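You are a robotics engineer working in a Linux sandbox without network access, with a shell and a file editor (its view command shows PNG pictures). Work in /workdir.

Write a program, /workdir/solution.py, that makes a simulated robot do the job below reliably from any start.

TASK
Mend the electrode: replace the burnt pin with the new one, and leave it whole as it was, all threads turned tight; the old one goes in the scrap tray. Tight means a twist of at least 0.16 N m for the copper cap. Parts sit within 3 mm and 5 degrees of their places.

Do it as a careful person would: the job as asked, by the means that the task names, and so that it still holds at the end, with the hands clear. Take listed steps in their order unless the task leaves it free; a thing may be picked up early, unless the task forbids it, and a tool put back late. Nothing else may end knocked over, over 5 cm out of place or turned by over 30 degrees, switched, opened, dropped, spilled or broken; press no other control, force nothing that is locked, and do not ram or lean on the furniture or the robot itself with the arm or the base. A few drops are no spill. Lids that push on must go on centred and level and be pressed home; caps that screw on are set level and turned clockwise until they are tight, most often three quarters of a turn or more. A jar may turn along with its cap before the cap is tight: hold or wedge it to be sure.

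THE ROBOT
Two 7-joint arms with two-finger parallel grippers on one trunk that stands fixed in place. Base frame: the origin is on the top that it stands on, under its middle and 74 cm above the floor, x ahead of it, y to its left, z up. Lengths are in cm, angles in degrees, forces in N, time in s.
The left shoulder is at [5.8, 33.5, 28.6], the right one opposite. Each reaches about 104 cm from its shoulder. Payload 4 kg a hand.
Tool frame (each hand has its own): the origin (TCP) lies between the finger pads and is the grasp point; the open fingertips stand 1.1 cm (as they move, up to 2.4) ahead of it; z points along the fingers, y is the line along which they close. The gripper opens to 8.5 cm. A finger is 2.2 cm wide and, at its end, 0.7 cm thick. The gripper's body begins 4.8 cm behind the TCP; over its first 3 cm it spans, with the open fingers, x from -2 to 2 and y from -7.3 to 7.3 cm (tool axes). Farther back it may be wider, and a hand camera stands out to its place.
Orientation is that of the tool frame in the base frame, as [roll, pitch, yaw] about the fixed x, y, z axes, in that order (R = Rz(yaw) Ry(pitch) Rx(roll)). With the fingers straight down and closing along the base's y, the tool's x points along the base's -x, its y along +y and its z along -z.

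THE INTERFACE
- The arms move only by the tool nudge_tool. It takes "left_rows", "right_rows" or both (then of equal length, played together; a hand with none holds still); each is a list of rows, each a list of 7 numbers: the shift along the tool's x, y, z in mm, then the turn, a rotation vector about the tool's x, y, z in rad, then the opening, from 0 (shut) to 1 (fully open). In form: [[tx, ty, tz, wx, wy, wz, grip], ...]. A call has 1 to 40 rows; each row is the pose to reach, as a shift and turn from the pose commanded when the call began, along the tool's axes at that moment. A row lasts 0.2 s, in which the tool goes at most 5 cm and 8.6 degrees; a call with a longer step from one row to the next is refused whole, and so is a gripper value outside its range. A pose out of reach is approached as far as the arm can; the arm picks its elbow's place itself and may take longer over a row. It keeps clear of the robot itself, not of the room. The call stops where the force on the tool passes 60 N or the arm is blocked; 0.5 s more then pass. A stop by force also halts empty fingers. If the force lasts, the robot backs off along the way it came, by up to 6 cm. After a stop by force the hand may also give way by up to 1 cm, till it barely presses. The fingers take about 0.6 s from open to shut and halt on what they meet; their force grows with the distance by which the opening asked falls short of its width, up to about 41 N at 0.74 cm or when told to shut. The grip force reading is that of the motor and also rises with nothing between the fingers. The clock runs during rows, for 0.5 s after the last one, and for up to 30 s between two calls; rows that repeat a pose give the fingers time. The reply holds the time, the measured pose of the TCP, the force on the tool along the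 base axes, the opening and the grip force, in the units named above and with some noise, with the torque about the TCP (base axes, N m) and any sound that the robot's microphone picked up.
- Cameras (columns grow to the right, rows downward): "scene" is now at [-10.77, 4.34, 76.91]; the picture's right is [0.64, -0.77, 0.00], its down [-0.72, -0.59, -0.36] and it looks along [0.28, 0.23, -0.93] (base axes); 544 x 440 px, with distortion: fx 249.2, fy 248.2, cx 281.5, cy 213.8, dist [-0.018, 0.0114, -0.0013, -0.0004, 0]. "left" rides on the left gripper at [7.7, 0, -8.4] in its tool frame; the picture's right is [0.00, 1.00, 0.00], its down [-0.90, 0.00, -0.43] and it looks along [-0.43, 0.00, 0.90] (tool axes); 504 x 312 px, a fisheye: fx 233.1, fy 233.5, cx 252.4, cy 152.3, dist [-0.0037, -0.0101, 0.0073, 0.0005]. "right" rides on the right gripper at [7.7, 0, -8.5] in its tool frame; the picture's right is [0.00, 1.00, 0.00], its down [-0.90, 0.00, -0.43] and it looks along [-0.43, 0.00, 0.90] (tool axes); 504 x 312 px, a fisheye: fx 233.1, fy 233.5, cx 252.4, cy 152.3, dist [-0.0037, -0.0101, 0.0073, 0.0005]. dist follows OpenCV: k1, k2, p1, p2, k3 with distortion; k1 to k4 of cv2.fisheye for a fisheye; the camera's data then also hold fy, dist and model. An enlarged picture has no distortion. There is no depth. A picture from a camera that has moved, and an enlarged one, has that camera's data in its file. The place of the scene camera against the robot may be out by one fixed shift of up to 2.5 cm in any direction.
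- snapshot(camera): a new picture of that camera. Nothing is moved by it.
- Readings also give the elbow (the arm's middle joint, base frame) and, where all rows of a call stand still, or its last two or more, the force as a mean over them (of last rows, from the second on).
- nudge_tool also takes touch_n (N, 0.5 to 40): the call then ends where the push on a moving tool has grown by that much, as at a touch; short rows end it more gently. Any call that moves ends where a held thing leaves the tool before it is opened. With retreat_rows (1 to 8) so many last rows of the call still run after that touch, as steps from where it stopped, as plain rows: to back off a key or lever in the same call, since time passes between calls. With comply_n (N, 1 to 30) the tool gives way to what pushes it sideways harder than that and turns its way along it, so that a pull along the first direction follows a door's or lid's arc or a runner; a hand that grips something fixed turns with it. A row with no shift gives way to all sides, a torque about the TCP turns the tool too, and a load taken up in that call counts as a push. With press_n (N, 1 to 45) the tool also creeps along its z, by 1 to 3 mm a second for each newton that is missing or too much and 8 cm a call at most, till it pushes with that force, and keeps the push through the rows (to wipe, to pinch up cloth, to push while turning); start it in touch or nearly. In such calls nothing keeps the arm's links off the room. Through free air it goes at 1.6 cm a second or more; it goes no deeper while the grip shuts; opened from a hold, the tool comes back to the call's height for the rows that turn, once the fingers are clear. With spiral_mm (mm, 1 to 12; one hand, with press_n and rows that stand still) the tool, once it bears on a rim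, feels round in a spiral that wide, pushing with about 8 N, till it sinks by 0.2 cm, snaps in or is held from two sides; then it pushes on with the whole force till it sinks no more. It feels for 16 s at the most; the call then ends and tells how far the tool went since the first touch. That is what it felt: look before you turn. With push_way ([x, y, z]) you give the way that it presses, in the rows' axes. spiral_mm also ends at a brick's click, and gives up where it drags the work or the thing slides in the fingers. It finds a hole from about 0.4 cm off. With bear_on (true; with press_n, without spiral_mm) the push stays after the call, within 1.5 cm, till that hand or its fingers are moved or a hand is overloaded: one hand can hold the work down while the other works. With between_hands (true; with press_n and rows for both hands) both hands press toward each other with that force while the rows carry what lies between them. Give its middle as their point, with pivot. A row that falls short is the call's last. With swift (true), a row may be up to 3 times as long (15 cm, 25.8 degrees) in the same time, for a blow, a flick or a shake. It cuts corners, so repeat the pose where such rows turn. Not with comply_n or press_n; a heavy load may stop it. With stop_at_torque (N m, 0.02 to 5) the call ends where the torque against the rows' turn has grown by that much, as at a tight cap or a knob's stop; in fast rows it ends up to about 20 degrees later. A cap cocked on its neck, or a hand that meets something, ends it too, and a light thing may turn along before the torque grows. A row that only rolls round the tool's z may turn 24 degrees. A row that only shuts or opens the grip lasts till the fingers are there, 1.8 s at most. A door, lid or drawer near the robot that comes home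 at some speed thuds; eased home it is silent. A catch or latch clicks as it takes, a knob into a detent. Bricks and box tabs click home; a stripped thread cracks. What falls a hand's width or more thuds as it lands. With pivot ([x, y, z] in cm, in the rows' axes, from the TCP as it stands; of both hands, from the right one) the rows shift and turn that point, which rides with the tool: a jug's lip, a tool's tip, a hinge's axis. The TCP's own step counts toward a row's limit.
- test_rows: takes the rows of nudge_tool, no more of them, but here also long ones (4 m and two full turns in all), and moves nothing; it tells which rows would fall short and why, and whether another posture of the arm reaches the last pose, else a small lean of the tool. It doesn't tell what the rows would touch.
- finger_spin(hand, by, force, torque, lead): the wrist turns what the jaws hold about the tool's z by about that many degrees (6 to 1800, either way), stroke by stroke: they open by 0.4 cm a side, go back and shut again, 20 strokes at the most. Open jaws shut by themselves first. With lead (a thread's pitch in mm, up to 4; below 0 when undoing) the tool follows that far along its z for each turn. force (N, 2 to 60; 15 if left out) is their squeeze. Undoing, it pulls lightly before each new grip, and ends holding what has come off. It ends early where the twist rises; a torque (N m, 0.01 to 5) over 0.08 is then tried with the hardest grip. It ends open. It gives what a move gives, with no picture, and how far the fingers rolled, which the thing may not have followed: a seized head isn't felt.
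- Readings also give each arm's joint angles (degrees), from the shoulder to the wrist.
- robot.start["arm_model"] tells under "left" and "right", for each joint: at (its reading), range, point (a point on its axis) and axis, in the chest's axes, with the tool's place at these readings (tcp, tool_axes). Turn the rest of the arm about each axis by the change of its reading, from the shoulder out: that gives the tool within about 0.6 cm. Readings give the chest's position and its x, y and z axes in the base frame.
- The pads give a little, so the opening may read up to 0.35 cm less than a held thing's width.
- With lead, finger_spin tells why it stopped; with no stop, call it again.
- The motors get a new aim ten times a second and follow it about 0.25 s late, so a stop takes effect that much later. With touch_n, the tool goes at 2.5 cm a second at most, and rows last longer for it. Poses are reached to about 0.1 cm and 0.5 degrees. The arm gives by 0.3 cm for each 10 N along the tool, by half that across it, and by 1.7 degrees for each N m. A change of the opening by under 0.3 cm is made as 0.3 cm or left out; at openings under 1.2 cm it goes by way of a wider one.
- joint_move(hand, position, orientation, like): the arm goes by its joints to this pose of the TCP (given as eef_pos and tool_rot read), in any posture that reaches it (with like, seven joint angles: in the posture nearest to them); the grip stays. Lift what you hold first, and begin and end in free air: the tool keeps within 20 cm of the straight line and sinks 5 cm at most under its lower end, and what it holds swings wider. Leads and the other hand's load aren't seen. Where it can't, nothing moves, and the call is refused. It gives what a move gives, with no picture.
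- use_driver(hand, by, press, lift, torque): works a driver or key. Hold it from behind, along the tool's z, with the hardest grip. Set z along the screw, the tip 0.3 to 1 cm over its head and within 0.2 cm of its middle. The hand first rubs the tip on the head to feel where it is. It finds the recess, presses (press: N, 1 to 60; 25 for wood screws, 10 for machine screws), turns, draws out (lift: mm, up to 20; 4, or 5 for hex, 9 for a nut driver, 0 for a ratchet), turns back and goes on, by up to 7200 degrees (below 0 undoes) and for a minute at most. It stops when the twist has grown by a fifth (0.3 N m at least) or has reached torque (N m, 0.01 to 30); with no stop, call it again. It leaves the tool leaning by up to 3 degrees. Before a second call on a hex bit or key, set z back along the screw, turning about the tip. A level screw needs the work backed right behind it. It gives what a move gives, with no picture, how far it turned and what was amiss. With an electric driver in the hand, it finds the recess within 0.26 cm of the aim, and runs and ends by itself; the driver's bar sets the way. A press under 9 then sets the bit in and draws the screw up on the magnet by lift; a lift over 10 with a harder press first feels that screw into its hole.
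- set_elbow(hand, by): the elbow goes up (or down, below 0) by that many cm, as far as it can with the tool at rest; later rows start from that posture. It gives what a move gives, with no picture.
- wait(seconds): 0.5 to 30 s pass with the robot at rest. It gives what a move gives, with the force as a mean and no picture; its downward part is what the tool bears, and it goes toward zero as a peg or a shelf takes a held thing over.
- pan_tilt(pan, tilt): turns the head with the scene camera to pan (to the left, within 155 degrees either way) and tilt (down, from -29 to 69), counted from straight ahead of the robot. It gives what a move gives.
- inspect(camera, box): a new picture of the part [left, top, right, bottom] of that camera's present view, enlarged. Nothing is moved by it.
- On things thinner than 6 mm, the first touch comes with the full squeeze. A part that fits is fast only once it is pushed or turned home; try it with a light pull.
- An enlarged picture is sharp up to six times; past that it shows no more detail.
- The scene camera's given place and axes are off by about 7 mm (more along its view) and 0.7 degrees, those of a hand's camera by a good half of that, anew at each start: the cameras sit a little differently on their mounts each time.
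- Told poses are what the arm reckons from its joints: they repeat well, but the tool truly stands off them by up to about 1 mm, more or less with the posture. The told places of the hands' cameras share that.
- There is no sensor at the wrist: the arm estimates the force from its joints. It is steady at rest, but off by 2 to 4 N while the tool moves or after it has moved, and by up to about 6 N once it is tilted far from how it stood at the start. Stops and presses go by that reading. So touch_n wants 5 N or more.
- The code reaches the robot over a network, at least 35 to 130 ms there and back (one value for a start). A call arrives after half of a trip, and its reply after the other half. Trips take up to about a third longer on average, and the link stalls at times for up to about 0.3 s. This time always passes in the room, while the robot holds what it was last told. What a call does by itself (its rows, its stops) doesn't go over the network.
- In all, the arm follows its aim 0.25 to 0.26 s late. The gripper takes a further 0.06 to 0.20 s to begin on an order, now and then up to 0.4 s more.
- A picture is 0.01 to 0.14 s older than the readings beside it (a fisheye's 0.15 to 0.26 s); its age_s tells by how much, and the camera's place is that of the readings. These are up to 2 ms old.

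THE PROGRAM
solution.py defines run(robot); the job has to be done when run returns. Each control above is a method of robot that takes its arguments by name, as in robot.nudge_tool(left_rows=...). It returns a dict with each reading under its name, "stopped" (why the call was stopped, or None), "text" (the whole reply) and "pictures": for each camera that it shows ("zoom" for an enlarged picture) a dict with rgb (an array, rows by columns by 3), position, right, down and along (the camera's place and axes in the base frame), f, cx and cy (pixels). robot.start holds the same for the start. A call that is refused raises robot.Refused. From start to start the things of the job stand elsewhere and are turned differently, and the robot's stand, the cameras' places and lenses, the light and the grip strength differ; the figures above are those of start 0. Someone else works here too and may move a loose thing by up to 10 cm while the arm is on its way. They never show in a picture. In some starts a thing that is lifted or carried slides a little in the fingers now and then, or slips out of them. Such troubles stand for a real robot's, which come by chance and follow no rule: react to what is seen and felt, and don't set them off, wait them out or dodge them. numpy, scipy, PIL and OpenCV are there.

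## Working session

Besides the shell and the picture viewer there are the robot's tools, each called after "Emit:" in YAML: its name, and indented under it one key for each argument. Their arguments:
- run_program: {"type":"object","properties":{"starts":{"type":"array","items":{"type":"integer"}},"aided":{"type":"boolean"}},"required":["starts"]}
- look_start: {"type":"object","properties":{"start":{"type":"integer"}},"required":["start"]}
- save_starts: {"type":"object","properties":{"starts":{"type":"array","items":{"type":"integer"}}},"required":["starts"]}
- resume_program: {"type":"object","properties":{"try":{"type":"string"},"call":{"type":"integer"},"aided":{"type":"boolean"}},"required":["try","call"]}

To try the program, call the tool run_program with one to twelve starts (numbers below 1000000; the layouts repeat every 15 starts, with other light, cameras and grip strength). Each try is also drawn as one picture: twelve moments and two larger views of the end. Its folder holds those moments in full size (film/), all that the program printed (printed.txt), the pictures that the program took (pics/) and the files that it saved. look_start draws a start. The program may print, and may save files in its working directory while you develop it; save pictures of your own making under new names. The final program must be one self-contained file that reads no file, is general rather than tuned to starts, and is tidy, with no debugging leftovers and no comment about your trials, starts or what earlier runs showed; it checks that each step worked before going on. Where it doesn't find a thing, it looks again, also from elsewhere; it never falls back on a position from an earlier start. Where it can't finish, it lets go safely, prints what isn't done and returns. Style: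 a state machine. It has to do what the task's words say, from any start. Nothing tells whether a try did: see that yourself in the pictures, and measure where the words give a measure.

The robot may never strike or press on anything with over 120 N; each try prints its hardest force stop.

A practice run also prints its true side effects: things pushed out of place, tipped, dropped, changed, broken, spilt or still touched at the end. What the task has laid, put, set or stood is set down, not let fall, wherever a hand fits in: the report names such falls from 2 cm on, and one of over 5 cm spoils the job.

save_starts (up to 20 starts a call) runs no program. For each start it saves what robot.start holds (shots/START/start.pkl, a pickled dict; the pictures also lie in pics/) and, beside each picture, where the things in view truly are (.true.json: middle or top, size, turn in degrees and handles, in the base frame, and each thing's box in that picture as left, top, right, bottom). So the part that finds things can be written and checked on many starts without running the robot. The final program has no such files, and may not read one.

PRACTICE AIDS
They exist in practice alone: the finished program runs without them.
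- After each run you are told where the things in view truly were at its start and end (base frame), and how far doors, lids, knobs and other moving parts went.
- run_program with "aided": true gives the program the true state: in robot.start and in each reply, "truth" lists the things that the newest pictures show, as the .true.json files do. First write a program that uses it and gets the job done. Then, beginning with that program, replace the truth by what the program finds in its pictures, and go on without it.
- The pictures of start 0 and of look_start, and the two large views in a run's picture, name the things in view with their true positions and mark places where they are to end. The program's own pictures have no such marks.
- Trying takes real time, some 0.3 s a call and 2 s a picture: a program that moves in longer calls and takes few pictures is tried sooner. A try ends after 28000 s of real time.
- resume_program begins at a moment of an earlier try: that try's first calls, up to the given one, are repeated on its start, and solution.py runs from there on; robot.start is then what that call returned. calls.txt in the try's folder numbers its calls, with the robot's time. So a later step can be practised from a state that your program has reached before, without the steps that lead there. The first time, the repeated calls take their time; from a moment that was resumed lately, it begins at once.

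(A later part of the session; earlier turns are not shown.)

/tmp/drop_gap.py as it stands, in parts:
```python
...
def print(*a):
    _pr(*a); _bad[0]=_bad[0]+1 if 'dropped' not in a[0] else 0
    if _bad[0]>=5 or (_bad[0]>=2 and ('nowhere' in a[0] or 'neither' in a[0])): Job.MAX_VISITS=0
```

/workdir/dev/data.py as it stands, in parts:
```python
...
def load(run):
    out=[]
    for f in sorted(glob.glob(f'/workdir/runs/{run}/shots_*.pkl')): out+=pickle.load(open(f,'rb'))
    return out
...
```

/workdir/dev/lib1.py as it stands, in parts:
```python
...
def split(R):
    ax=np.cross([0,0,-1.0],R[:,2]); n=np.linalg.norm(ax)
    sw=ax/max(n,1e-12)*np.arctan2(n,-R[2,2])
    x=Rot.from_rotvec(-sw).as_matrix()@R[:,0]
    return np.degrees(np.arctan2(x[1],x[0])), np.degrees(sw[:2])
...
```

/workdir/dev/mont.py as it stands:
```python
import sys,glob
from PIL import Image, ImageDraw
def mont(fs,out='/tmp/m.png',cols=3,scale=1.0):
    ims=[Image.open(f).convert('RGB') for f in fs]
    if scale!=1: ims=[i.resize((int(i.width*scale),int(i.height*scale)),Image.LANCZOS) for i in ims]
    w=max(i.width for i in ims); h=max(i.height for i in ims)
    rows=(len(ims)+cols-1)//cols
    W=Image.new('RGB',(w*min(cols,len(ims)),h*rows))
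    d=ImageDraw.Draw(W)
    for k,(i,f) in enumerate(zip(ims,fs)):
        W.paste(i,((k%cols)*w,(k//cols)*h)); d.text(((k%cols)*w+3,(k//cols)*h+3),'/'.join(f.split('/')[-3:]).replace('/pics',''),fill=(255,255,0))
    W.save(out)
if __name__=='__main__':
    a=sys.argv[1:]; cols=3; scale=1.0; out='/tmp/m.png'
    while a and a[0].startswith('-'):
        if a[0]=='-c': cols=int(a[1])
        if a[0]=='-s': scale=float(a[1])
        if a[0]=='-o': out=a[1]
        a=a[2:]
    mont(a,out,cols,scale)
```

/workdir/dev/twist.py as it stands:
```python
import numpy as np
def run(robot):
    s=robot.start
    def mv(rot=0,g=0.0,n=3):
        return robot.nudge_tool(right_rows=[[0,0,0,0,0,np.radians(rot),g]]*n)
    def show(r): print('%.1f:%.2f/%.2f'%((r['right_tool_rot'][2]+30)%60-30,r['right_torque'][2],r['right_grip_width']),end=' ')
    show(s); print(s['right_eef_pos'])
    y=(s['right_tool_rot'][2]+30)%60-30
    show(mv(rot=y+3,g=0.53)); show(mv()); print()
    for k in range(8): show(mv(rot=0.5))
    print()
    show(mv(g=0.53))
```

Emit:
run_program:
  starts: [1500,1501,1502,1503,1504,1505,1506,1507,1508,1509,1510,1511]

```text
start 1500: the program ran to its end; ended at 361 s after 263 calls; force stops 0; side effects: none; picture: runs/058_start1500/film.png
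truly, at the start (base frame, cm): pin middle [14.7, 25.6, 2.8], turned -63.0 degrees; copper cap middle [19.5, 23.0, 8.5], turned 90.0 degrees; burnt pin middle [19.5, 23.0, 9.1], turned 90.0 degrees; scrap top [20.5, 7.0, 0.4], turned 90.0 degrees; scrap tray middle [20.5, 7.0, 1.4], turned 90.0 degrees; pin stand middle [21.5, 38.0, 0.8], turned 90.0 degrees
truly, at the end (base frame, cm): pin middle [19.5, 23.0, 9.1], turned -64.0 degrees; copper cap middle [19.5, 23.0, 8.5], turned 29.0 degrees; burnt pin middle [21.6, 6.1, 1.1], turned 50.0 degrees; scrap top [20.5, 7.0, 0.4], turned 90.0 degrees; scrap tray middle [20.5, 7.0, 1.4], turned 90.0 degrees; pin stand middle [21.5, 38.0, 0.8], turned 90.0 degrees; electrode leaflet middle [-10.2, 28.2, 13.3], turned 89.0 degrees
Done: the new pin is in, the cap is tight and the burnt pin lies in the scrap tray.

start 1501: the program ran to its end; ended at 380 s after 261 calls; force stops 0; side effects: none; picture: runs/058_start1501/film.png
truly, at the start (base frame, cm): pin middle [18.5, 1.3, 2.8], turned -58.0 degrees; copper cap middle [14.5, 8.0, 8.5], turned 90.0 degrees; burnt pin middle [14.5, 8.0, 9.1], turned 90.0 degrees; scrap top [15.5, -8.0, 0.4], turned 90.0 degrees; scrap tray middle [15.5, -8.0, 1.4], turned 90.0 degrees
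truly, at the end (base frame, cm): pin middle [14.5, 8.0, 9.1], turned -58.0 degrees; copper cap middle [14.5, 8.0, 8.5], turned -150.0 degrees; burnt pin middle [16.3, -8.2, 1.1], turned 71.0 degrees; scrap top [15.5, -8.0, 0.4], turned 90.0 degrees; scrap tray middle [15.5, -8.0, 1.4], turned 90.0 degrees; pin stand middle [16.5, 23.0, 0.8], turned 90.0 degrees; electrode leaflet middle [-21.8, 4.2, 13.3], turned 99.0 degrees
Done: the new pin is in, the cap is tight and the burnt pin lies in the scrap tray.

start 1502: the program ran to its end; ended at 363 s after 257 calls; force stops 0; side effects: none; picture: runs/058_start1502/film.png
truly, at the start (base frame, cm): pin middle [19.6, 3.3, 2.8], turned -126.0 degrees; copper cap middle [14.5, 8.0, 8.5], turned 90.0 degrees; burnt pin middle [14.5, 8.0, 9.1], turned 90.0 degrees; scrap top [15.5, -8.0, 0.4], turned 90.0 degrees; scrap tray middle [15.5, -8.0, 1.4], turned 90.0 degrees
truly, at the end (base frame, cm): pin middle [14.5, 8.0, 9.1], turned 153.0 degrees; copper cap middle [14.5, 8.0, 8.5], turned -30.0 degrees; burnt pin middle [16.7, -7.8, 1.1], turned 91.0 degrees; scrap top [15.5, -8.0, 0.4], turned 90.0 degrees; scrap tray middle [15.5, -8.0, 1.4], turned 90.0 degrees; pin stand middle [16.5, 23.0, 0.8], turned 90.0 degrees; electrode leaflet middle [-22.1, 11.3, 13.3], turned 84.0 degrees
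Done: the new pin is in, the cap is tight and the burnt pin lies in the scrap tray.

start 1503: the program ran to its end; ended at 385 s after 262 calls; force stops 0; side effects: none; picture: runs/058_start1503/film.png
truly, at the start (base frame, cm): pin middle [23.6, 20.3, 2.8], turned 145.0 degrees; copper cap middle [14.5, 8.0, 8.5], turned 90.0 degrees; burnt pin middle [14.5, 8.0, 9.1], turned 90.0 degrees; scrap top [15.5, -8.0, 0.4], turned 90.0 degrees; scrap tray middle [15.5, -8.0, 1.4], turned 90.0 degrees
truly, at the end (base frame, cm): pin middle [14.5, 8.0, 9.1], turned 145.0 degrees; copper cap middle [14.5, 8.0, 8.5], turned -150.0 degrees; burnt pin middle [16.5, -7.9, 1.1], turned 90.0 degrees; scrap top [15.5, -8.0, 0.4], turned 90.0 degrees; scrap tray middle [15.5, -8.0, 1.4], turned 90.0 degrees; pin stand middle [16.5, 23.0, 0.8], turned 90.0 degrees; electrode leaflet middle [-18.9, 8.5, 13.3], turned 97.0 degrees
Done: the new pin is in, the cap is tight and the burnt pin lies in the scrap tray.

start 1504: the program ran to its end; ended at 377 s after 253 calls; force stops 0; side effects: none; picture: runs/058_start1504/film.png
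truly, at the start (base frame, cm): pin middle [22.0, 20.7, 2.8], turned -50.0 degrees; copper cap middle [14.5, 18.0, 8.5], turned 90.0 degrees; burnt pin middle [14.5, 18.0, 9.1], turned 90.0 degrees; scrap top [15.5, 2.0, 0.4], turned 90.0 degrees; scrap tray middle [15.5, 2.0, 1.4], turned 90.0 degrees
truly, at the end (base frame, cm): pin middle [14.5, 18.0, 9.1], turned -50.0 degrees; copper cap middle [14.5, 18.0, 8.5], turned 30.0 degrees; burnt pin middle [16.8, 1.8, 1.1], turned 71.0 degrees; scrap top [15.5, 2.0, 0.4], turned 90.0 degrees; scrap tray middle [15.5, 2.0, 1.4], turned 90.0 degrees; pin stand middle [16.5, 33.0, 0.8], turned 90.0 degrees; electrode leaflet middle [-15.8, 26.8, 13.3], turned 85.0 degrees
truly, parts that move: sample box lid flap turns from 90 (shut) to 0 (open) degrees: 0 at the start, 0 to 0 on the way, 0 at the end
Done: the new pin is in, the cap is tight and the burnt pin lies in the scrap tray.

start 1505: the program ran to its end; ended at 376 s after 255 calls; force stops 0; side effects: none; picture: runs/058_start1505/film.png
truly, at the start (base frame, cm): pin middle [14.4, 17.8, 2.8], turned -66.0 degrees; copper cap middle [19.5, 23.0, 8.5], turned 90.0 degrees; burnt pin middle [19.5, 23.0, 9.1], turned 90.0 degrees; scrap top [20.5, 7.0, 0.4], turned 90.0 degrees; scrap tray middle [20.5, 7.0, 1.4], turned 90.0 degrees; pin stand middle [21.5, 38.0, 0.8], turned 90.0 degrees
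truly, at the end (base frame, cm): pin middle [19.5, 23.0, 9.1], turned -146.0 degrees; copper cap middle [19.5, 23.0, 8.5], turned -30.0 degrees; burnt pin middle [21.5, 6.3, 1.1], turned 51.0 degrees; scrap top [20.5, 7.0, 0.4], turned 90.0 degrees; scrap tray middle [20.5, 7.0, 1.4], turned 90.0 degrees; pin stand middle [21.5, 38.0, 0.8], turned 90.0 degrees
Done: the new pin is in, the cap is tight and the burnt pin lies in the scrap tray.

start 1506: the program ran to its end; ended at 381 s after 259 calls; force stops 0; side effects: none; picture: runs/058_start1506/film.png
truly, at the start (base frame, cm): pin middle [8.8, 20.4, 2.8], turned 164.0 degrees; copper cap middle [14.5, 18.0, 8.5], turned 90.0 degrees; burnt pin middle [14.5, 18.0, 9.1], turned 90.0 degrees; scrap top [15.5, 2.0, 0.4], turned 90.0 degrees; scrap tray middle [15.5, 2.0, 1.4], turned 90.0 degrees
truly, at the end (base frame, cm): pin middle [14.5, 18.0, 9.1], turned 104.0 degrees; copper cap middle [14.5, 18.0, 8.5], turned 149.0 degrees; burnt pin middle [16.2, 1.6, 1.1], turned 70.0 degrees; scrap top [15.5, 2.0, 0.4], turned 90.0 degrees; scrap tray middle [15.5, 2.0, 1.4], turned 90.0 degrees; pin stand middle [16.5, 33.0, 0.8], turned 90.0 degrees; electrode leaflet middle [-14.4, 29.2, 13.3], turned 100.0 degrees
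truly, parts that move: sample box lid flap turns from 90 (shut) to 0 (open) degrees: 0 at the start, 0 to 0 on the way, 0 at the end
Done: the new pin is in, the cap is tight and the burnt pin lies in the scrap tray.

start 1507: the program ran to its end; ended at 641 s after 451 calls; force stops 0; side effects: none; picture: runs/058_start1507/film.png
truly, at the start (base frame, cm): pin middle [22.3, 24.8, 2.8], turned 105.0 degrees; copper cap middle [14.5, 18.0, 8.5], turned 90.0 degrees; burnt pin middle [14.5, 18.0, 9.1], turned 90.0 degrees; scrap top [15.5, 2.0, 0.4], turned 90.0 degrees; scrap tray middle [15.5, 2.0, 1.4], turned 90.0 degrees
truly, at the end (base frame, cm): pin middle [14.5, 18.0, 9.1], turned 105.0 degrees; copper cap middle [14.5, 18.0, 8.5], turned 30.0 degrees; burnt pin middle [16.8, 1.6, 1.1], turned 70.0 degrees; scrap top [15.5, 2.0, 0.4], turned 90.0 degrees; scrap tray middle [15.5, 2.0, 1.4], turned 90.0 degrees; pin stand middle [16.5, 33.0, 0.8], turned 90.0 degrees; electrode leaflet middle [-21.8, 12.9, 13.3], turned 105.0 degrees
truly, parts that move: sample box lid flap turns from 90 (shut) to 0 (open) degrees: 0 at the start, 0 to 0 on the way, 0 at the end
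take_cap: the copper cap slipped out of the fingers
take_cap: the copper cap is no longer where it was
put_cap: the copper cap slipped out of the fingers
take_cap: the copper cap slipped out of the fingers
take_cap: the right arm was stopped: stopped in row 3 (right hand): the held thing left the tool; the commanded pose is now the measured one
take_cap: the hand met something on its way down to the copper cap
Done: the new pin is in, the cap is tight and the burnt pin lies in the scrap tray.

start 1508: the program ran to its end; ended at 371 s after 255 calls; force stops 0; side effects: none; picture: runs/058_start1508/film.png
truly, at the start (base frame, cm): pin middle [9.3, 17.4, 2.8], turned 62.0 degrees; copper cap middle [14.5, 18.0, 8.5], turned 90.0 degrees; burnt pin middle [14.5, 18.0, 9.1], turned 90.0 degrees; scrap top [15.5, 2.0, 0.4], turned 90.0 degrees; scrap tray middle [15.5, 2.0, 1.4], turned 90.0 degrees; pin stand middle [16.5, 33.0, 0.8], turned 90.0 degrees
truly, at the end (base frame, cm): pin middle [14.5, 18.0, 9.1], turned -3.0 degrees; copper cap middle [14.5, 18.0, 8.5], turned 30.0 degrees; burnt pin middle [16.8, 1.8, 1.1], turned 71.0 degrees; scrap top [15.5, 2.0, 0.4], turned 90.0 degrees; scrap tray middle [15.5, 2.0, 1.4], turned 90.0 degrees; pin stand middle [16.5, 33.0, 0.8], turned 90.0 degrees; electrode leaflet middle [-15.7, 28.9, 13.3], turned 100.0 degrees
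truly, parts that move: sample box lid flap turns from 90 (shut) to 0 (open) degrees: 0 at the start, 0 to 0 on the way, 0 at the end
Done: the new pin is in, the cap is tight and the burnt pin lies in the scrap tray.

start 1509: the program ran to its end; ended at 387 s after 257 calls; force stops 0; side effects: none; picture: runs/058_start1509/film.png
truly, at the start (base frame, cm): pin middle [23.1, 9.2, 2.8], turned -101.0 degrees; copper cap middle [14.5, 18.0, 8.5], turned 90.0 degrees; burnt pin middle [14.5, 18.0, 9.1], turned 90.0 degrees; scrap top [15.5, 2.0, 0.4], turned 90.0 degrees; scrap tray middle [15.5, 2.0, 1.4], turned 90.0 degrees
truly, at the end (base frame, cm): pin middle [14.5, 18.0, 9.1], turned -82.0 degrees; copper cap middle [14.5, 18.0, 8.5], turned 30.0 degrees; burnt pin middle [16.7, 1.8, 1.1], turned 70.0 degrees; scrap top [15.5, 2.0, 0.4], turned 90.0 degrees; scrap tray middle [15.5, 2.0, 1.4], turned 90.0 degrees; pin stand middle [16.5, 33.0, 0.8], turned 90.0 degrees; electrode leaflet middle [-14.3, 27.8, 13.3], turned 91.0 degrees
truly, parts that move: sample box lid flap turns from 90 (shut) to 0 (open) degrees: 0 at the start, 0 to 0 on the way, 0 at the end
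Done: the new pin is in, the cap is tight and the burnt pin lies in the scrap tray.

start 1510: the program ran to its end; ended at 356 s after 259 calls; force stops 0; side effects: none; picture: runs/058_start1510/film.png
truly, at the start (base frame, cm): pin middle [24.2, 19.8, 2.8], turned -9.0 degrees; copper cap middle [19.5, 23.0, 8.5], turned 90.0 degrees; burnt pin middle [19.5, 23.0, 9.1], turned 90.0 degrees; scrap top [20.5, 7.0, 0.4], turned 90.0 degrees; scrap tray middle [20.5, 7.0, 1.4], turned 90.0 degrees; pin stand middle [21.5, 38.0, 0.8], turned 90.0 degrees
truly, at the end (base frame, cm): pin middle [19.5, 23.0, 9.1], turned -29.0 degrees; copper cap middle [19.5, 23.0, 8.5], turned 30.0 degrees; burnt pin middle [21.4, 6.2, 1.1], turned 50.0 degrees; scrap top [20.5, 7.0, 0.4], turned 90.0 degrees; scrap tray middle [20.5, 7.0, 1.4], turned 90.0 degrees; pin stand middle [21.5, 38.0, 0.8], turned 90.0 degrees; electrode leaflet middle [-12.2, 28.2, 13.3], turned 84.0 degrees
Done: the new pin is in, the cap is tight and the burnt pin lies in the scrap tray.

start 1511: the program ran to its end; ended at 388 s after 260 calls; force stops 0; side effects: none; picture: runs/058_start1511/film.png
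truly, at the start (base frame, cm): pin middle [19.5, 14.0, 2.8], turned 67.0 degrees; copper cap middle [14.5, 8.0, 8.5], turned 90.0 degrees; burnt pin middle [14.5, 8.0, 9.1], turned 90.0 degrees; scrap top [15.5, -8.0, 0.4], turned 90.0 degrees
truly, at the end (base frame, cm): pin middle [14.5, 8.0, 9.1], turned 87.0 degrees; copper cap middle [14.5, 8.0, 8.5], turned 90.0 degrees; burnt pin middle [16.8, -7.7, 1.1], turned 91.0 degrees; scrap top [15.5, -8.0, 0.4], turned 90.0 degrees; scrap tray middle [15.5, -8.0, 1.4], turned 90.0 degrees; pin stand middle [16.5, 23.0, 0.8], turned 90.0 degrees
Done: the new pin is in, the cap is tight and the burnt pin lies in the scrap tray.
```

Emit:
run_program:
  starts: [33342,33343,33344,33345,33346,33347,33348,33349,33350,33351,33352,33353]

```text
start 33342: the program ran to its end; ended at 383 s after 260 calls; force stops 0; side effects: none; picture: runs/059_start33342/film.png
truly, at the start (base frame, cm): pin middle [23.1, 13.6, 2.8], turned 136.0 degrees; copper cap middle [14.5, 18.0, 8.5], turned 90.0 degrees; burnt pin middle [14.5, 18.0, 9.1], turned 90.0 degrees; scrap top [15.5, 2.0, 0.4], turned 90.0 degrees; scrap tray middle [15.5, 2.0, 1.4], turned 90.0 degrees; pin stand middle [16.5, 33.0, 0.8], turned 90.0 degrees
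truly, at the end (base frame, cm): pin middle [14.5, 18.0, 9.1], turned 136.0 degrees; copper cap middle [14.5, 18.0, 8.5], turned 29.0 degrees; burnt pin middle [16.7, 1.9, 1.1], turned 71.0 degrees; scrap top [15.5, 2.0, 0.4], turned 90.0 degrees; scrap tray middle [15.5, 2.0, 1.4], turned 90.0 degrees; pin stand middle [16.5, 33.0, 0.8], turned 90.0 degrees; electrode leaflet middle [-12.5, 27.0, 13.3], turned 90.0 degrees
truly, parts that move: sample box lid flap turns from 90 (shut) to 0 (open) degrees: 0 at the start, 0 to 0 on the way, 0 at the end
Done: the new pin is in, the cap is tight and the burnt pin lies in the scrap tray.

start 33343: the program ran to its end; ended at 382 s after 264 calls; force stops 0; side effects: none; picture: runs/059_start33343/film.png
truly, at the start (base frame, cm): pin middle [2.7, 10.7, 2.8], turned -106.0 degrees; copper cap middle [14.5, -2.0, 8.5], turned 90.0 degrees; burnt pin middle [14.5, -2.0, 9.1], turned 90.0 degrees; scrap top [15.5, -18.0, 0.4], turned 90.0 degrees; scrap tray middle [15.5, -18.0, 1.4], turned 90.0 degrees
truly, at the end (base frame, cm): pin middle [14.5, -2.0, 9.1], turned -145.0 degrees; copper cap middle [14.5, -2.0, 8.5], turned 90.0 degrees; burnt pin middle [16.1, -16.9, 1.1], turned -29.0 degrees; scrap top [15.5, -18.0, 0.4], turned 90.0 degrees; scrap tray middle [15.5, -18.0, 1.4], turned 90.0 degrees; welded offcut middle [19.5, -66.0, 1.1], turned 96.0 degrees; red puck middle [11.5, -66.0, 1.0], turned 90.0 degrees; pin stand middle [16.5, 13.0, 0.8], turned 90.0 degrees; sample box right lid wing middle [19.8, -80.9, 0.2], turned to 0.0 degrees (shut 90.0, open 0.0); sample box lid flap middle [10.5, -74.3, 0.2], turned to 0.0 degrees (shut 90.0, open 0.0); sample box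 lid middle [10.5, -81.1, 0.2], turned to -0.0 degrees (shut 90.0, open 0.0); sample box right back ear middle [20.7, -88.5, 0.2], turned to 0.0 degrees (shut 90.0, open 0.0); electrode leaflet middle [-20.5, 3.2, 13.3], turned 101.0 degrees
truly, parts that move: sample box right lid wing turns from 90 (shut) to 0 (open) degrees: 0 at the start, 0 to 0 on the way, 0 at the end; sample box lid flap turns from 90 (shut) to 0 (open) degrees: 0 at the start, 0 to 0 on the way, 0 at the end; sample box lid turns from 90 (shut) to 0 (open) degrees: -0 at the start, -0 to -0 on the way, -0 at the end; sample box right back ear turns from 90 (shut) to 0 (open) degrees: 0 at the start, 0 to 0 on the way, 0 at the end
Done: the new pin is in, the cap is tight and the burnt pin lies in the scrap tray.

start 33344: the program ran to its end; ended at 379 s after 269 calls; force stops 0; side effects: none; picture: runs/059_start33344/film.png
truly, at the start (base frame, cm): pin middle [23.7, 1.1, 2.8], turned 21.0 degrees; copper cap middle [14.5, 3.0, 8.5], turned 90.0 degrees; burnt pin middle [14.5, 3.0, 9.1], turned 90.0 degrees; scrap top [15.5, -13.0, 0.4], turned 90.0 degrees; pin stand middle [16.5, 18.0, 0.8], turned 90.0 degrees
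truly, at the end (base frame, cm): pin middle [14.5, 3.0, 9.1], turned 21.0 degrees; copper cap middle [14.5, 3.0, 8.5], turned -150.0 degrees; burnt pin middle [16.4, -12.1, 1.1], turned -30.0 degrees; scrap top [15.5, -13.0, 0.4], turned 90.0 degrees; scrap tray middle [15.5, -13.0, 1.4], turned 90.0 degrees; welded offcut middle [19.5, -61.0, 1.1], turned 96.0 degrees; red puck middle [11.5, -61.0, 1.0], turned 90.0 degrees; sample box right lid wing middle [19.8, -75.9, 0.2], turned to 0.0 degrees (shut 90.0, open 0.0); pin stand middle [16.5, 18.0, 0.8], turned 90.0 degrees; electrode leaflet middle [-19.0, -1.5, 13.3], turned 94.0 degrees; sample box lid flap middle [10.5, -69.3, 0.2], turned to 0.0 degrees (shut 90.0, open 0.0); sample box right back ear middle [20.7, -83.5, 0.2], turned to 0.0 degrees (shut 90.0, open 0.0); sample box lid middle [10.5, -76.1, 0.2], turned to -0.0 degrees (shut 90.0, open 0.0); sample box back wall middle [10.5, -83.4, 0.2], turned to -0.0 degrees (shut 90.0, open 0.0)
truly, parts that move: sample box right lid wing turns from 90 (shut) to 0 (open) degrees: 0 at the start, 0 to 0 on the way, 0 at the end; sample box lid flap turns from 90 (shut) to 0 (open) degrees: 0 at the start, 0 to 0 on the way, 0 at the end; sample box right back ear turns from 90 (shut) to 0 (open) degrees: 0 at the start, 0 to 0 on the way, 0 at the end; sample box lid turns from 90 (shut) to 0 (open) degrees: -0 at the start, -0 to -0 on the way, -0 at the end; sample box back wall turns from 90 (shut) to 0 (open) degrees: -0 at the start, -0 to -0 on the way, -0 at the end
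Done: the new pin is in, the cap is tight and the burnt pin lies in the scrap tray.

start 33345: the program ran to its end; ended at 393 s after 273 calls; force stops 0; side effects: none; picture: runs/059_start33345/film.png
truly, at the start (base frame, cm): pin middle [14.7, 25.6, 2.8], turned -63.0 degrees; copper cap middle [19.5, 23.0, 8.5], turned 90.0 degrees; burnt pin middle [19.5, 23.0, 9.1], turned 90.0 degrees; scrap top [20.5, 7.0, 0.4], turned 90.0 degrees; scrap tray middle [20.5, 7.0, 1.4], turned 90.0 degrees; pin stand middle [21.5, 38.0, 0.8], turned 90.0 degrees
truly, at the end (base frame, cm): pin middle [19.5, 23.0, 9.1], turned -22.0 degrees; copper cap middle [19.5, 23.0, 8.5], turned -90.0 degrees; burnt pin middle [21.3, 6.3, 1.1], turned 51.0 degrees; scrap top [20.5, 7.0, 0.4], turned 90.0 degrees; scrap tray middle [20.5, 7.0, 1.4], turned 90.0 degrees; pin stand middle [21.5, 38.0, 0.8], turned 90.0 degrees; electrode leaflet middle [-10.2, 28.2, 13.3], turned 89.0 degrees
Done: the new pin is in, the cap is tight and the burnt pin lies in the scrap tray.

start 33346: the program ran to its end; ended at 388 s after 269 calls; force stops 0; side effects: none; picture: runs/059_start33346/film.png
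truly, at the start (base frame, cm): pin middle [18.5, 1.3, 2.8], turned -58.0 degrees; copper cap middle [14.5, 8.0, 8.5], turned 90.0 degrees; burnt pin middle [14.5, 8.0, 9.1], turned 90.0 degrees; scrap top [15.5, -8.0, 0.4], turned 90.0 degrees; pin stand middle [16.5, 23.0, 0.8], turned 90.0 degrees; scrap tray middle [15.5, -8.0, 1.4], turned 90.0 degrees
truly, at the end (base frame, cm): pin middle [14.5, 8.0, 9.1], turned -59.0 degrees; copper cap middle [14.5, 8.0, 8.5], turned 89.0 degrees; burnt pin middle [16.5, -8.0, 1.1], turned 70.0 degrees; scrap top [15.5, -8.0, 0.4], turned 90.0 degrees; scrap tray middle [15.5, -8.0, 1.4], turned 90.0 degrees; pin stand middle [16.5, 23.0, 0.8], turned 90.0 degrees; electrode leaflet middle [-21.8, 4.2, 13.3], turned 99.0 degrees
unscrew: the copper cap slipped out of the fingers
Done: the new pin is in, the cap is tight and the burnt pin lies in the scrap tray.

start 33347: the program ran to its end; ended at 375 s after 262 calls; force stops 0; side effects: none; picture: runs/059_start33347/film.png
truly, at the start (base frame, cm): pin middle [19.6, 3.3, 2.8], turned -126.0 degrees; copper cap middle [14.5, 8.0, 8.5], turned 90.0 degrees; burnt pin middle [14.5, 8.0, 9.1], turned 90.0 degrees; scrap top [15.5, -8.0, 0.4], turned 90.0 degrees; pin stand middle [16.5, 23.0, 0.8], turned 90.0 degrees; scrap tray middle [15.5, -8.0, 1.4], turned 90.0 degrees
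truly, at the end (base frame, cm): pin middle [14.5, 8.0, 9.1], turned 155.0 degrees; copper cap middle [14.5, 8.0, 8.5], turned -30.0 degrees; burnt pin middle [16.5, -8.2, 1.1], turned 70.0 degrees; scrap top [15.5, -8.0, 0.4], turned 90.0 degrees; scrap tray middle [15.5, -8.0, 1.4], turned 90.0 degrees; pin stand middle [16.5, 23.0, 0.8], turned 90.0 degrees; electrode leaflet middle [-22.1, 11.3, 13.3], turned 84.0 degrees
Done: the new pin is in, the cap is tight and the burnt pin lies in the scrap tray.

start 33348: the program ran to its end; ended at 375 s after 264 calls; force stops 0; side effects: none; picture: runs/059_start33348/film.png
truly, at the start (base frame, cm): pin middle [23.6, 20.3, 2.8], turned 145.0 degrees; copper cap middle [14.5, 8.0, 8.5], turned 90.0 degrees; burnt pin middle [14.5, 8.0, 9.1], turned 90.0 degrees; scrap top [15.5, -8.0, 0.4], turned 90.0 degrees; scrap tray middle [15.5, -8.0, 1.4], turned 90.0 degrees; pin stand middle [16.5, 23.0, 0.8], turned 90.0 degrees
truly, at the end (base frame, cm): pin middle [14.5, 8.0, 9.1], turned 145.0 degrees; copper cap middle [14.5, 8.0, 8.5], turned -150.0 degrees; burnt pin middle [16.4, -8.0, 1.1], turned 71.0 degrees; scrap top [15.5, -8.0, 0.4], turned 90.0 degrees; scrap tray middle [15.5, -8.0, 1.4], turned 90.0 degrees; pin stand middle [16.5, 23.0, 0.8], turned 90.0 degrees; electrode leaflet middle [-18.9, 8.5, 13.3], turned 97.0 degrees
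Done: the new pin is in, the cap is tight and the burnt pin lies in the scrap tray.

start 33349: the program ran to its end; ended at 379 s after 261 calls; force stops 0; side effects: none; picture: runs/059_start33349/film.png
truly, at the start (base frame, cm): pin middle [22.0, 20.7, 2.8], turned -50.0 degrees; copper cap middle [14.5, 18.0, 8.5], turned 90.0 degrees; burnt pin middle [14.5, 18.0, 9.1], turned 90.0 degrees; scrap top [15.5, 2.0, 0.4], turned 90.0 degrees
truly, at the end (base frame, cm): pin middle [14.5, 18.0, 9.1], turned -50.0 degrees; copper cap middle [14.5, 18.0, 8.5], turned 150.0 degrees; burnt pin middle [16.6, 1.7, 1.1], turned 71.0 degrees; scrap top [15.5, 2.0, 0.4], turned 90.0 degrees; scrap tray middle [15.5, 2.0, 1.4], turned 90.0 degrees; pin stand middle [16.5, 33.0, 0.8], turned 90.0 degrees; electrode leaflet middle [-15.8, 26.8, 13.3], turned 85.0 degrees
truly, parts that move: sample box lid flap turns from 90 (shut) to 0 (open) degrees: 0 at the start, 0 to 0 on the way, 0 at the end
Done: the new pin is in, the cap is tight and the burnt pin lies in the scrap tray.

start 33350: the program ran to its end; ended at 372 s after 261 calls; force stops 0; side effects: none; picture: runs/059_start33350/film.png
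truly, at the start (base frame, cm): pin middle [14.4, 17.8, 2.8], turned -66.0 degrees; copper cap middle [19.5, 23.0, 8.5], turned 90.0 degrees; burnt pin middle [19.5, 23.0, 9.1], turned 90.0 degrees; scrap top [20.5, 7.0, 0.4], turned 90.0 degrees; scrap tray middle [20.5, 7.0, 1.4], turned 90.0 degrees; pin stand middle [21.5, 38.0, 0.8], turned 90.0 degrees
truly, at the end (base frame, cm): pin middle [19.5, 23.0, 9.1], turned -146.0 degrees; copper cap middle [19.5, 23.0, 8.5], turned 30.0 degrees; burnt pin middle [21.4, 6.6, 1.1], turned 51.0 degrees; scrap top [20.5, 7.0, 0.4], turned 90.0 degrees; scrap tray middle [20.5, 7.0, 1.4], turned 90.0 degrees; pin stand middle [21.5, 38.0, 0.8], turned 90.0 degrees
Done: the new pin is in, the cap is tight and the burnt pin lies in the scrap tray.

start 33351: the program ran to its end; ended at 392 s after 264 calls; force stops 0; side effects: none; picture: runs/059_start33351/film.png
truly, at the start (base frame, cm): pin middle [8.8, 20.4, 2.8], turned 164.0 degrees; copper cap middle [14.5, 18.0, 8.5], turned 90.0 degrees; burnt pin middle [14.5, 18.0, 9.1], turned 90.0 degrees; scrap top [15.5, 2.0, 0.4], turned 90.0 degrees; scrap tray middle [15.5, 2.0, 1.4], turned 90.0 degrees
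truly, at the end (base frame, cm): pin middle [14.5, 18.0, 9.1], turned 106.0 degrees; copper cap middle [14.5, 18.0, 8.5], turned 150.0 degrees; burnt pin middle [16.8, 1.7, 1.1], turned 71.0 degrees; scrap top [15.5, 2.0, 0.4], turned 90.0 degrees; scrap tray middle [15.5, 2.0, 1.4], turned 90.0 degrees; pin stand middle [16.5, 33.0, 0.8], turned 90.0 degrees; electrode leaflet middle [-14.4, 29.2, 13.3], turned 100.0 degrees
truly, parts that move: sample box lid flap turns from 90 (shut) to 0 (open) degrees: 0 at the start, 0 to 0 on the way, 0 at the end
Done: the new pin is in, the cap is tight and the burnt pin lies in the scrap tray.

start 33352: the program ran to its end; ended at 364 s after 254 calls; force stops 0; side effects: none; picture: runs/059_start33352/film.png
truly, at the start (base frame, cm): pin middle [22.3, 24.8, 2.8], turned 105.0 degrees; copper cap middle [14.5, 18.0, 8.5], turned 90.0 degrees; burnt pin middle [14.5, 18.0, 9.1], turned 90.0 degrees; scrap top [15.5, 2.0, 0.4], turned 90.0 degrees; scrap tray middle [15.5, 2.0, 1.4], turned 90.0 degrees
truly, at the end (base frame, cm): pin middle [14.5, 18.0, 9.1], turned 105.0 degrees; copper cap middle [14.5, 18.0, 8.5], turned 30.0 degrees; burnt pin middle [16.9, 1.7, 1.1], turned 71.0 degrees; scrap top [15.5, 2.0, 0.4], turned 90.0 degrees; scrap tray middle [15.5, 2.0, 1.4], turned 90.0 degrees; pin stand middle [16.5, 33.0, 0.8], turned 90.0 degrees; electrode leaflet middle [-21.8, 12.9, 13.3], turned 105.0 degrees
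truly, parts that move: sample box lid flap turns from 90 (shut) to 0 (open) degrees: 0 at the start, 0 to 0 on the way, 0 at the end
Done: the new pin is in, the cap is tight and the burnt pin lies in the scrap tray.

start 33353: the program ran to its end; ended at 388 s after 260 calls; force stops 0; side effects: none; picture: runs/059_start33353/film.png
truly, at the start (base frame, cm): pin middle [9.3, 17.4, 2.8], turned 62.0 degrees; copper cap middle [14.5, 18.0, 8.5], turned 90.0 degrees; burnt pin middle [14.5, 18.0, 9.1], turned 90.0 degrees; scrap top [15.5, 2.0, 0.4], turned 90.0 degrees; scrap tray middle [15.5, 2.0, 1.4], turned 90.0 degrees; pin stand middle [16.5, 33.0, 0.8], turned 90.0 degrees
truly, at the end (base frame, cm): pin middle [14.5, 18.0, 9.1], turned 2.0 degrees; copper cap middle [14.5, 18.0, 8.5], turned 150.0 degrees; burnt pin middle [16.4, 1.6, 1.1], turned 70.0 degrees; scrap top [15.5, 2.0, 0.4], turned 90.0 degrees; scrap tray middle [15.5, 2.0, 1.4], turned 90.0 degrees; pin stand middle [16.5, 33.0, 0.8], turned 90.0 degrees; electrode leaflet middle [-15.7, 28.9, 13.3], turned 100.0 degrees
truly, parts that move: sample box lid flap turns from 90 (shut) to 0 (open) degrees: 0 at the start, 0 to 0 on the way, 0 at the end
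Done: the new pin is in, the cap is tight and the burnt pin lies in the scrap tray.
```

```bash
cd /workdir/runs/058_start1507 && ls pics/*.png | sed 's#pics/##;s#.png##' | tr '\n' ' '; echo; sed -n 150,375p calls.txt | grep -v test_rows | sed 's/ s nudge_tool/n/;s/ s inspect/Z/;s/ s snapshot/S/' | tr '\n' ';'; echo; ls film
```

```text
000_left 000_right 000_scene 006_zoom 007_zoom 010_right 011_zoom 015_zoom 016_right 017_zoom 021_zoom 022_right 026_zoom 027_right 031_right 032_zoom 106_zoom 111_zoom 121_right 122_zoom 131_zoom 137_right 140_zoom 141_right 152_right 155_right 156_zoom 160_zoom 164_zoom 167_zoom 171_zoom 180_right 181_zoom 184_right 185_zoom 190_zoom 193_zoom 201_right 202_zoom 206_zoom 210_right 211_zoom 212_zoom 217_zoom 220_zoom 237_right 238_zoom 243_zoom 247_zoom 251_zoom 259_right 260_zoom 282_zoom 285_zoom 298_right 299_zoom 305_zoom 314_right 315_zoom 337_zoom 340_zoom 359_right 360_zoom 364_zoom 368_zoom 371_zoom 379_zoom 389_right 390_zoom 394_zoom 397_zoom 401_zoom 405_zoom 409_zoom 411_zoom 417_right 419_zoom 492_right 493_zoom 497_right 
150 228.3n;151 228.5S;152 228.6Z;154 230.9n;155 231.1S;156 231.3Z;157 233.0n;159 235.1n;160 235.2Z;161 236.6n;162 241.9n;163 242.0Z;164 243.9n;165 246.2n;166 249.8 s wait;169 252.2n;170 252.3S;171 252.5Z;172 254.6n;174 256.6n;175 256.8Z;178 259.3n;179 259.4S;180 259.6Z;181 260.2Z;182 261.8n;184 266.2n;185 266.4Z;186 267.8n;187 272.5n;188 272.6Z;189 274.3n;190 276.5n;192 278.6n;193 282.7n;194 284.9n;195 286.3n;196 290.4n;197 291.9n;198 294.1n;201 296.3n;202 298.1n;203 298.3S;204 298.5Z;205 299.9n;207 304.7n;208 305.6n;209 305.7Z;210 307.2n;211 312.4n;212 312.6Z;213 314.2n;214 315.9n;215 318.2n;216 318.3Z;218 320.3n;219 323.9 s wait;222 325.5n;223 326.7n;224 326.9S;225 327.0Z;226 330.7n;244 339.5n;245 340.9n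;246 341.1Z;247 342.5n;248 347.5n;249 347.6Z;250 349.2n;251 351.0n;252 352.8n;253 356.5 s wait;256 357.7n;259 359.8n;260 361.1n;261 361.2S;262 361.4Z;263 364.9n;265 369.7n;266 371.6n;267 371.7Z;268 373.2n;269 376.8n;270 377.7n;273 380.4n;274 381.6n;275 382.9n;276 383.0S;277 383.1Z;278 384.6n;296 392.3n;297 393.5n;298 393.7Z;299 395.2n;300 400.3n;301 400.4Z;302 402.1n;303 402.9n;304 404.3n;305 406.1n;306 408.3n;307 409.6n;309 411.0n;310 415.6n;311 417.0n;312 421.1n;313 422.9n;314 425.2n;317 427.5n;318 428.7n;319 428.9S;320 429.2Z;321 432.6n;323 436.6n;324 436.8Z;325 438.2n;326 442.9n;327 443.0Z;328 444.7n;329 446.9n;330 447.1Z;333 449.0n;334 450.4n;335 453.3n;336 456.5n;337 459.0n;338 459.1Z;339 461.2n;340 463.2n;341 464.6n;342 466.9n;345 469.2n;346 471.9n;347 472.1S;348 472.2Z;349 473.9n;351 477.5n;352 477.7Z;353 479.2n;354 484.2n;355 484.3Z;356 486.2n;357 488.5n;358 488.6Z;360 491.0n;361 494.5n;362 494.7Z;363 496.4n;364 502.5n;365 503.9n;366 504.1Z;367 508.2n;368 508.4Z;369 510.1n;370 512.3n;373 514.1n;374 514.2S;375 514.4Z;
00_0s.png
01_32s.png
02_66s.png
03_91s.png
04_115s.png
05_148s.png
06_210s.png
07_264s.png
08_331s.png
09_416s.png
10_573s.png
11_641s.png
```

View /workdir/runs/058_start1507/film.png

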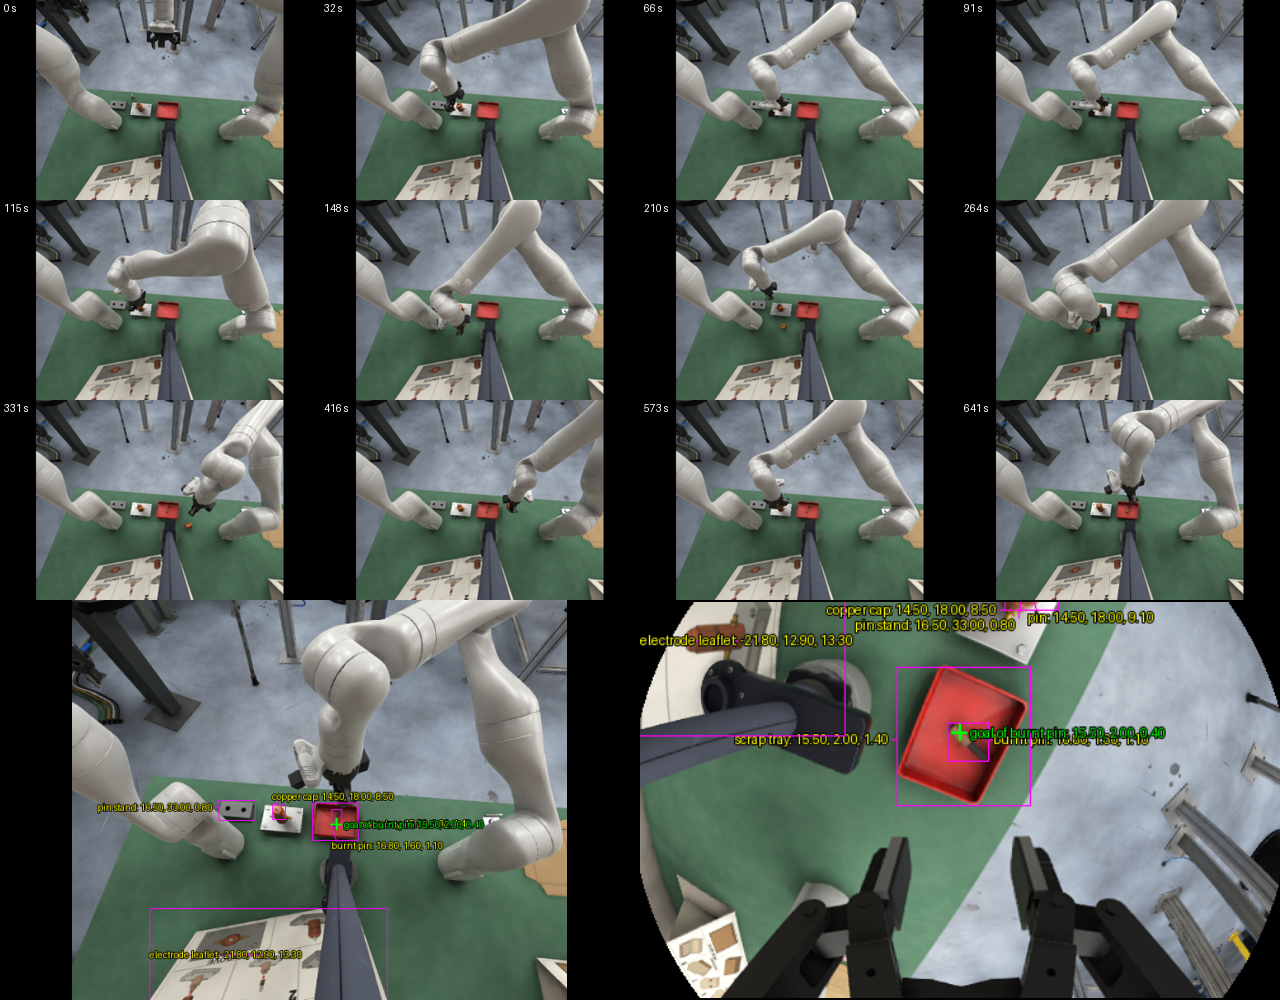

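```bash
cd /workdir/runs/058_start1507/pics && python /workdir/dev/mont.py -c 6 -s 0.42 185_zoom.png 193_zoom.png 201_right.png 202_zoom.png 206_zoom.png 210_right.png 212_zoom.png 220_zoom.png 237_right.png 238_zoom.png 247_zoom.png 251_zoom.png 259_right.png 260_zoom.png 282_zoom.png 285_zoom.png 298_right.png 299_zoom.png 305_zoom.png 314_right.png 315_zoom.png 337_zoom.png 340_zoom.png 359_right.png 360_zoom.png 368_zoom.png 371_zoom.png 379_zoom.png 390_zoom.png 401_zoom.png 405_zoom.png 409_zoom.png 411_zoom.png 419_zoom.png 493_zoom.png; python - <<'E'
import json
for n in '193 220 247 251 282 285 305 337 340 368 371 379 397 401'.split():
    d=json.load(open(n+'_zoom.json')); print(n,d['position'],d['along'])
E
```

```text
193 [3.18, 22.74, 11.27] [0.0719, -0.4225, -0.9036]
220 [-0.11, 24.22, 14.24] [-0.0544, 0.0598, -0.9968]
247 [16.92, -4.8, 11.34] [-0.2474, -0.3558, -0.9013]
251 [16.9, -4.96, 14.93] [-0.2472, -0.356, -0.9012]
282 [0.31, -6.79, 16.24] [0.3812, -0.1952, -0.9037]
285 [0.29, -6.63, 10.99] [0.3829, -0.1989, -0.9021]
305 [13.83, -14.72, 16.19] [-0.3575, 0.2437, -0.9016]
337 [12.08, -4.07, 16.23] [-0.2427, -0.3544, -0.903]
340 [11.99, -3.81, 10.94] [-0.2376, -0.3632, -0.9009]
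368 [26.82, -8.73, 9.02] [-0.6361, -0.1108, -0.7636]
371 [26.89, -8.68, 12.47] [-0.6424, -0.1117, -0.7581]
379 [15.92, -12.03, 18.09] [-0.458, 0.1664, -0.8733]
397 [16.44, -3.94, 11.35] [-0.1797, -0.3876, -0.9041]
401 [16.4, -3.94, 14.98] [-0.1784, -0.3878, -0.9043]
```

View /tmp/m.png

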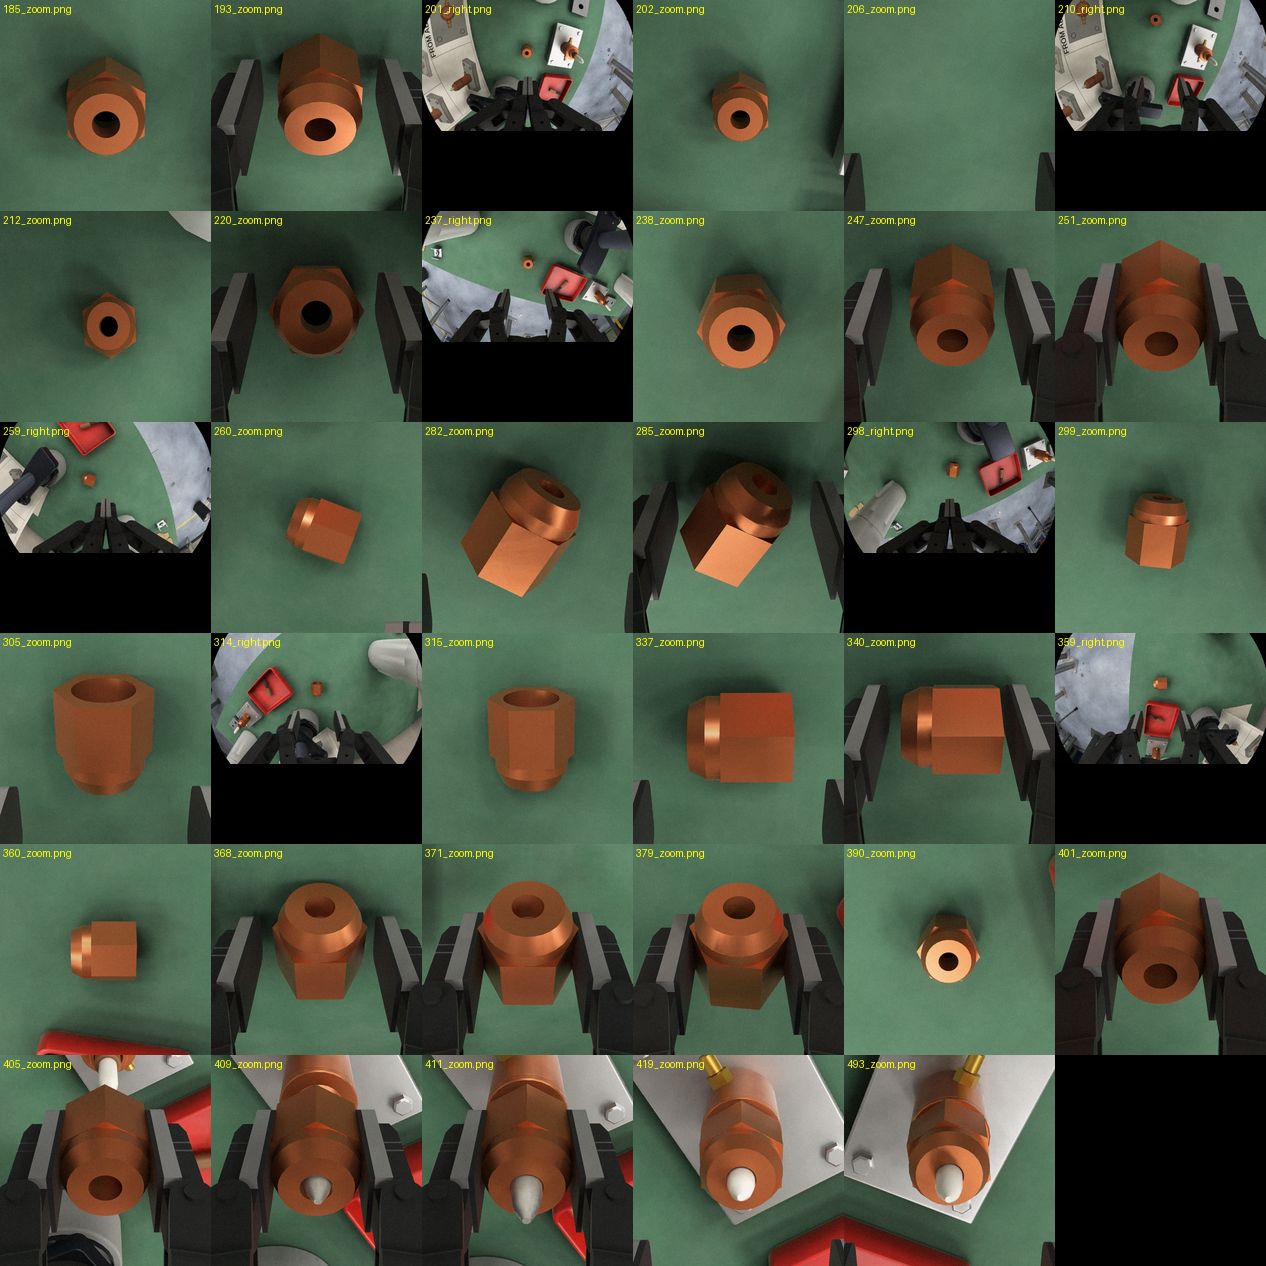

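```bash
cd /workdir && tail -16 runs/058_start1507/calls.txt; cmp solution.py dev/bak/final_v8.py && cp dev/twist.py solution.py
```

```text
436 626.3 s nudge_tool
437 627.1 s nudge_tool
438 628.2 s nudge_tool
439 629.6 s nudge_tool
440 631.9 s nudge_tool
441 632.0 s test_rows
442 632.2 s test_rows
443 633.6 s nudge_tool
444 634.8 s nudge_tool
445 635.0 s snapshot
446 635.3 s inspect
447 636.0 s test_rows
448 638.4 s nudge_tool
449 638.5 s snapshot
450 638.9 s test_rows
451 640.6 s nudge_tool
```

Emit:
resume_program:
  try: "058_start1507"
  call: 439

```text
start 1507: the program ran to its end; ended at 644 s after 11 calls; force stops 0; side effects: none; picture: runs/060_start1507/film.png
truly, at the start (base frame, cm): pin middle [22.3, 24.8, 2.8], turned 105.0 degrees; copper cap middle [14.5, 18.0, 8.5], turned 90.0 degrees; burnt pin middle [14.5, 18.0, 9.1], turned 90.0 degrees; scrap top [15.5, 2.0, 0.4], turned 90.0 degrees; scrap tray middle [15.5, 2.0, 1.4], turned 90.0 degrees
truly, at the end (base frame, cm): pin middle [14.5, 18.0, 9.1], turned 105.0 degrees; copper cap middle [14.5, 18.0, 8.5], turned 30.0 degrees; burnt pin middle [16.8, 1.6, 1.1], turned 70.0 degrees; scrap top [15.5, 2.0, 0.4], turned 90.0 degrees; pin stand middle [16.5, 33.0, 0.8], turned 90.0 degrees; scrap tray middle [15.5, 2.0, 1.4], turned 90.0 degrees; electrode leaflet middle [-21.8, 12.9, 13.3], turned 105.0 degrees
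truly, parts that move: sample box lid flap turns from 90 (shut) to 0 (open) degrees: 0 at the start, 0 to 0 on the way, 0 at the end
-6.0:0.08/4.72 [14.6, 17.98, 9.63]
-3.4:-0.12/4.39 -3.1:0.11/3.08 
-3.1:0.23/3.08 -3.1:0.41/3.08 -3.1:0.73/3.08 -3.4:0.75/3.08 -3.8:0.71/3.08 -4.4:0.72/3.12 -5.0:0.87/3.12 -5.3:0.81/3.12 
-7.3:-0.11/4.49
```

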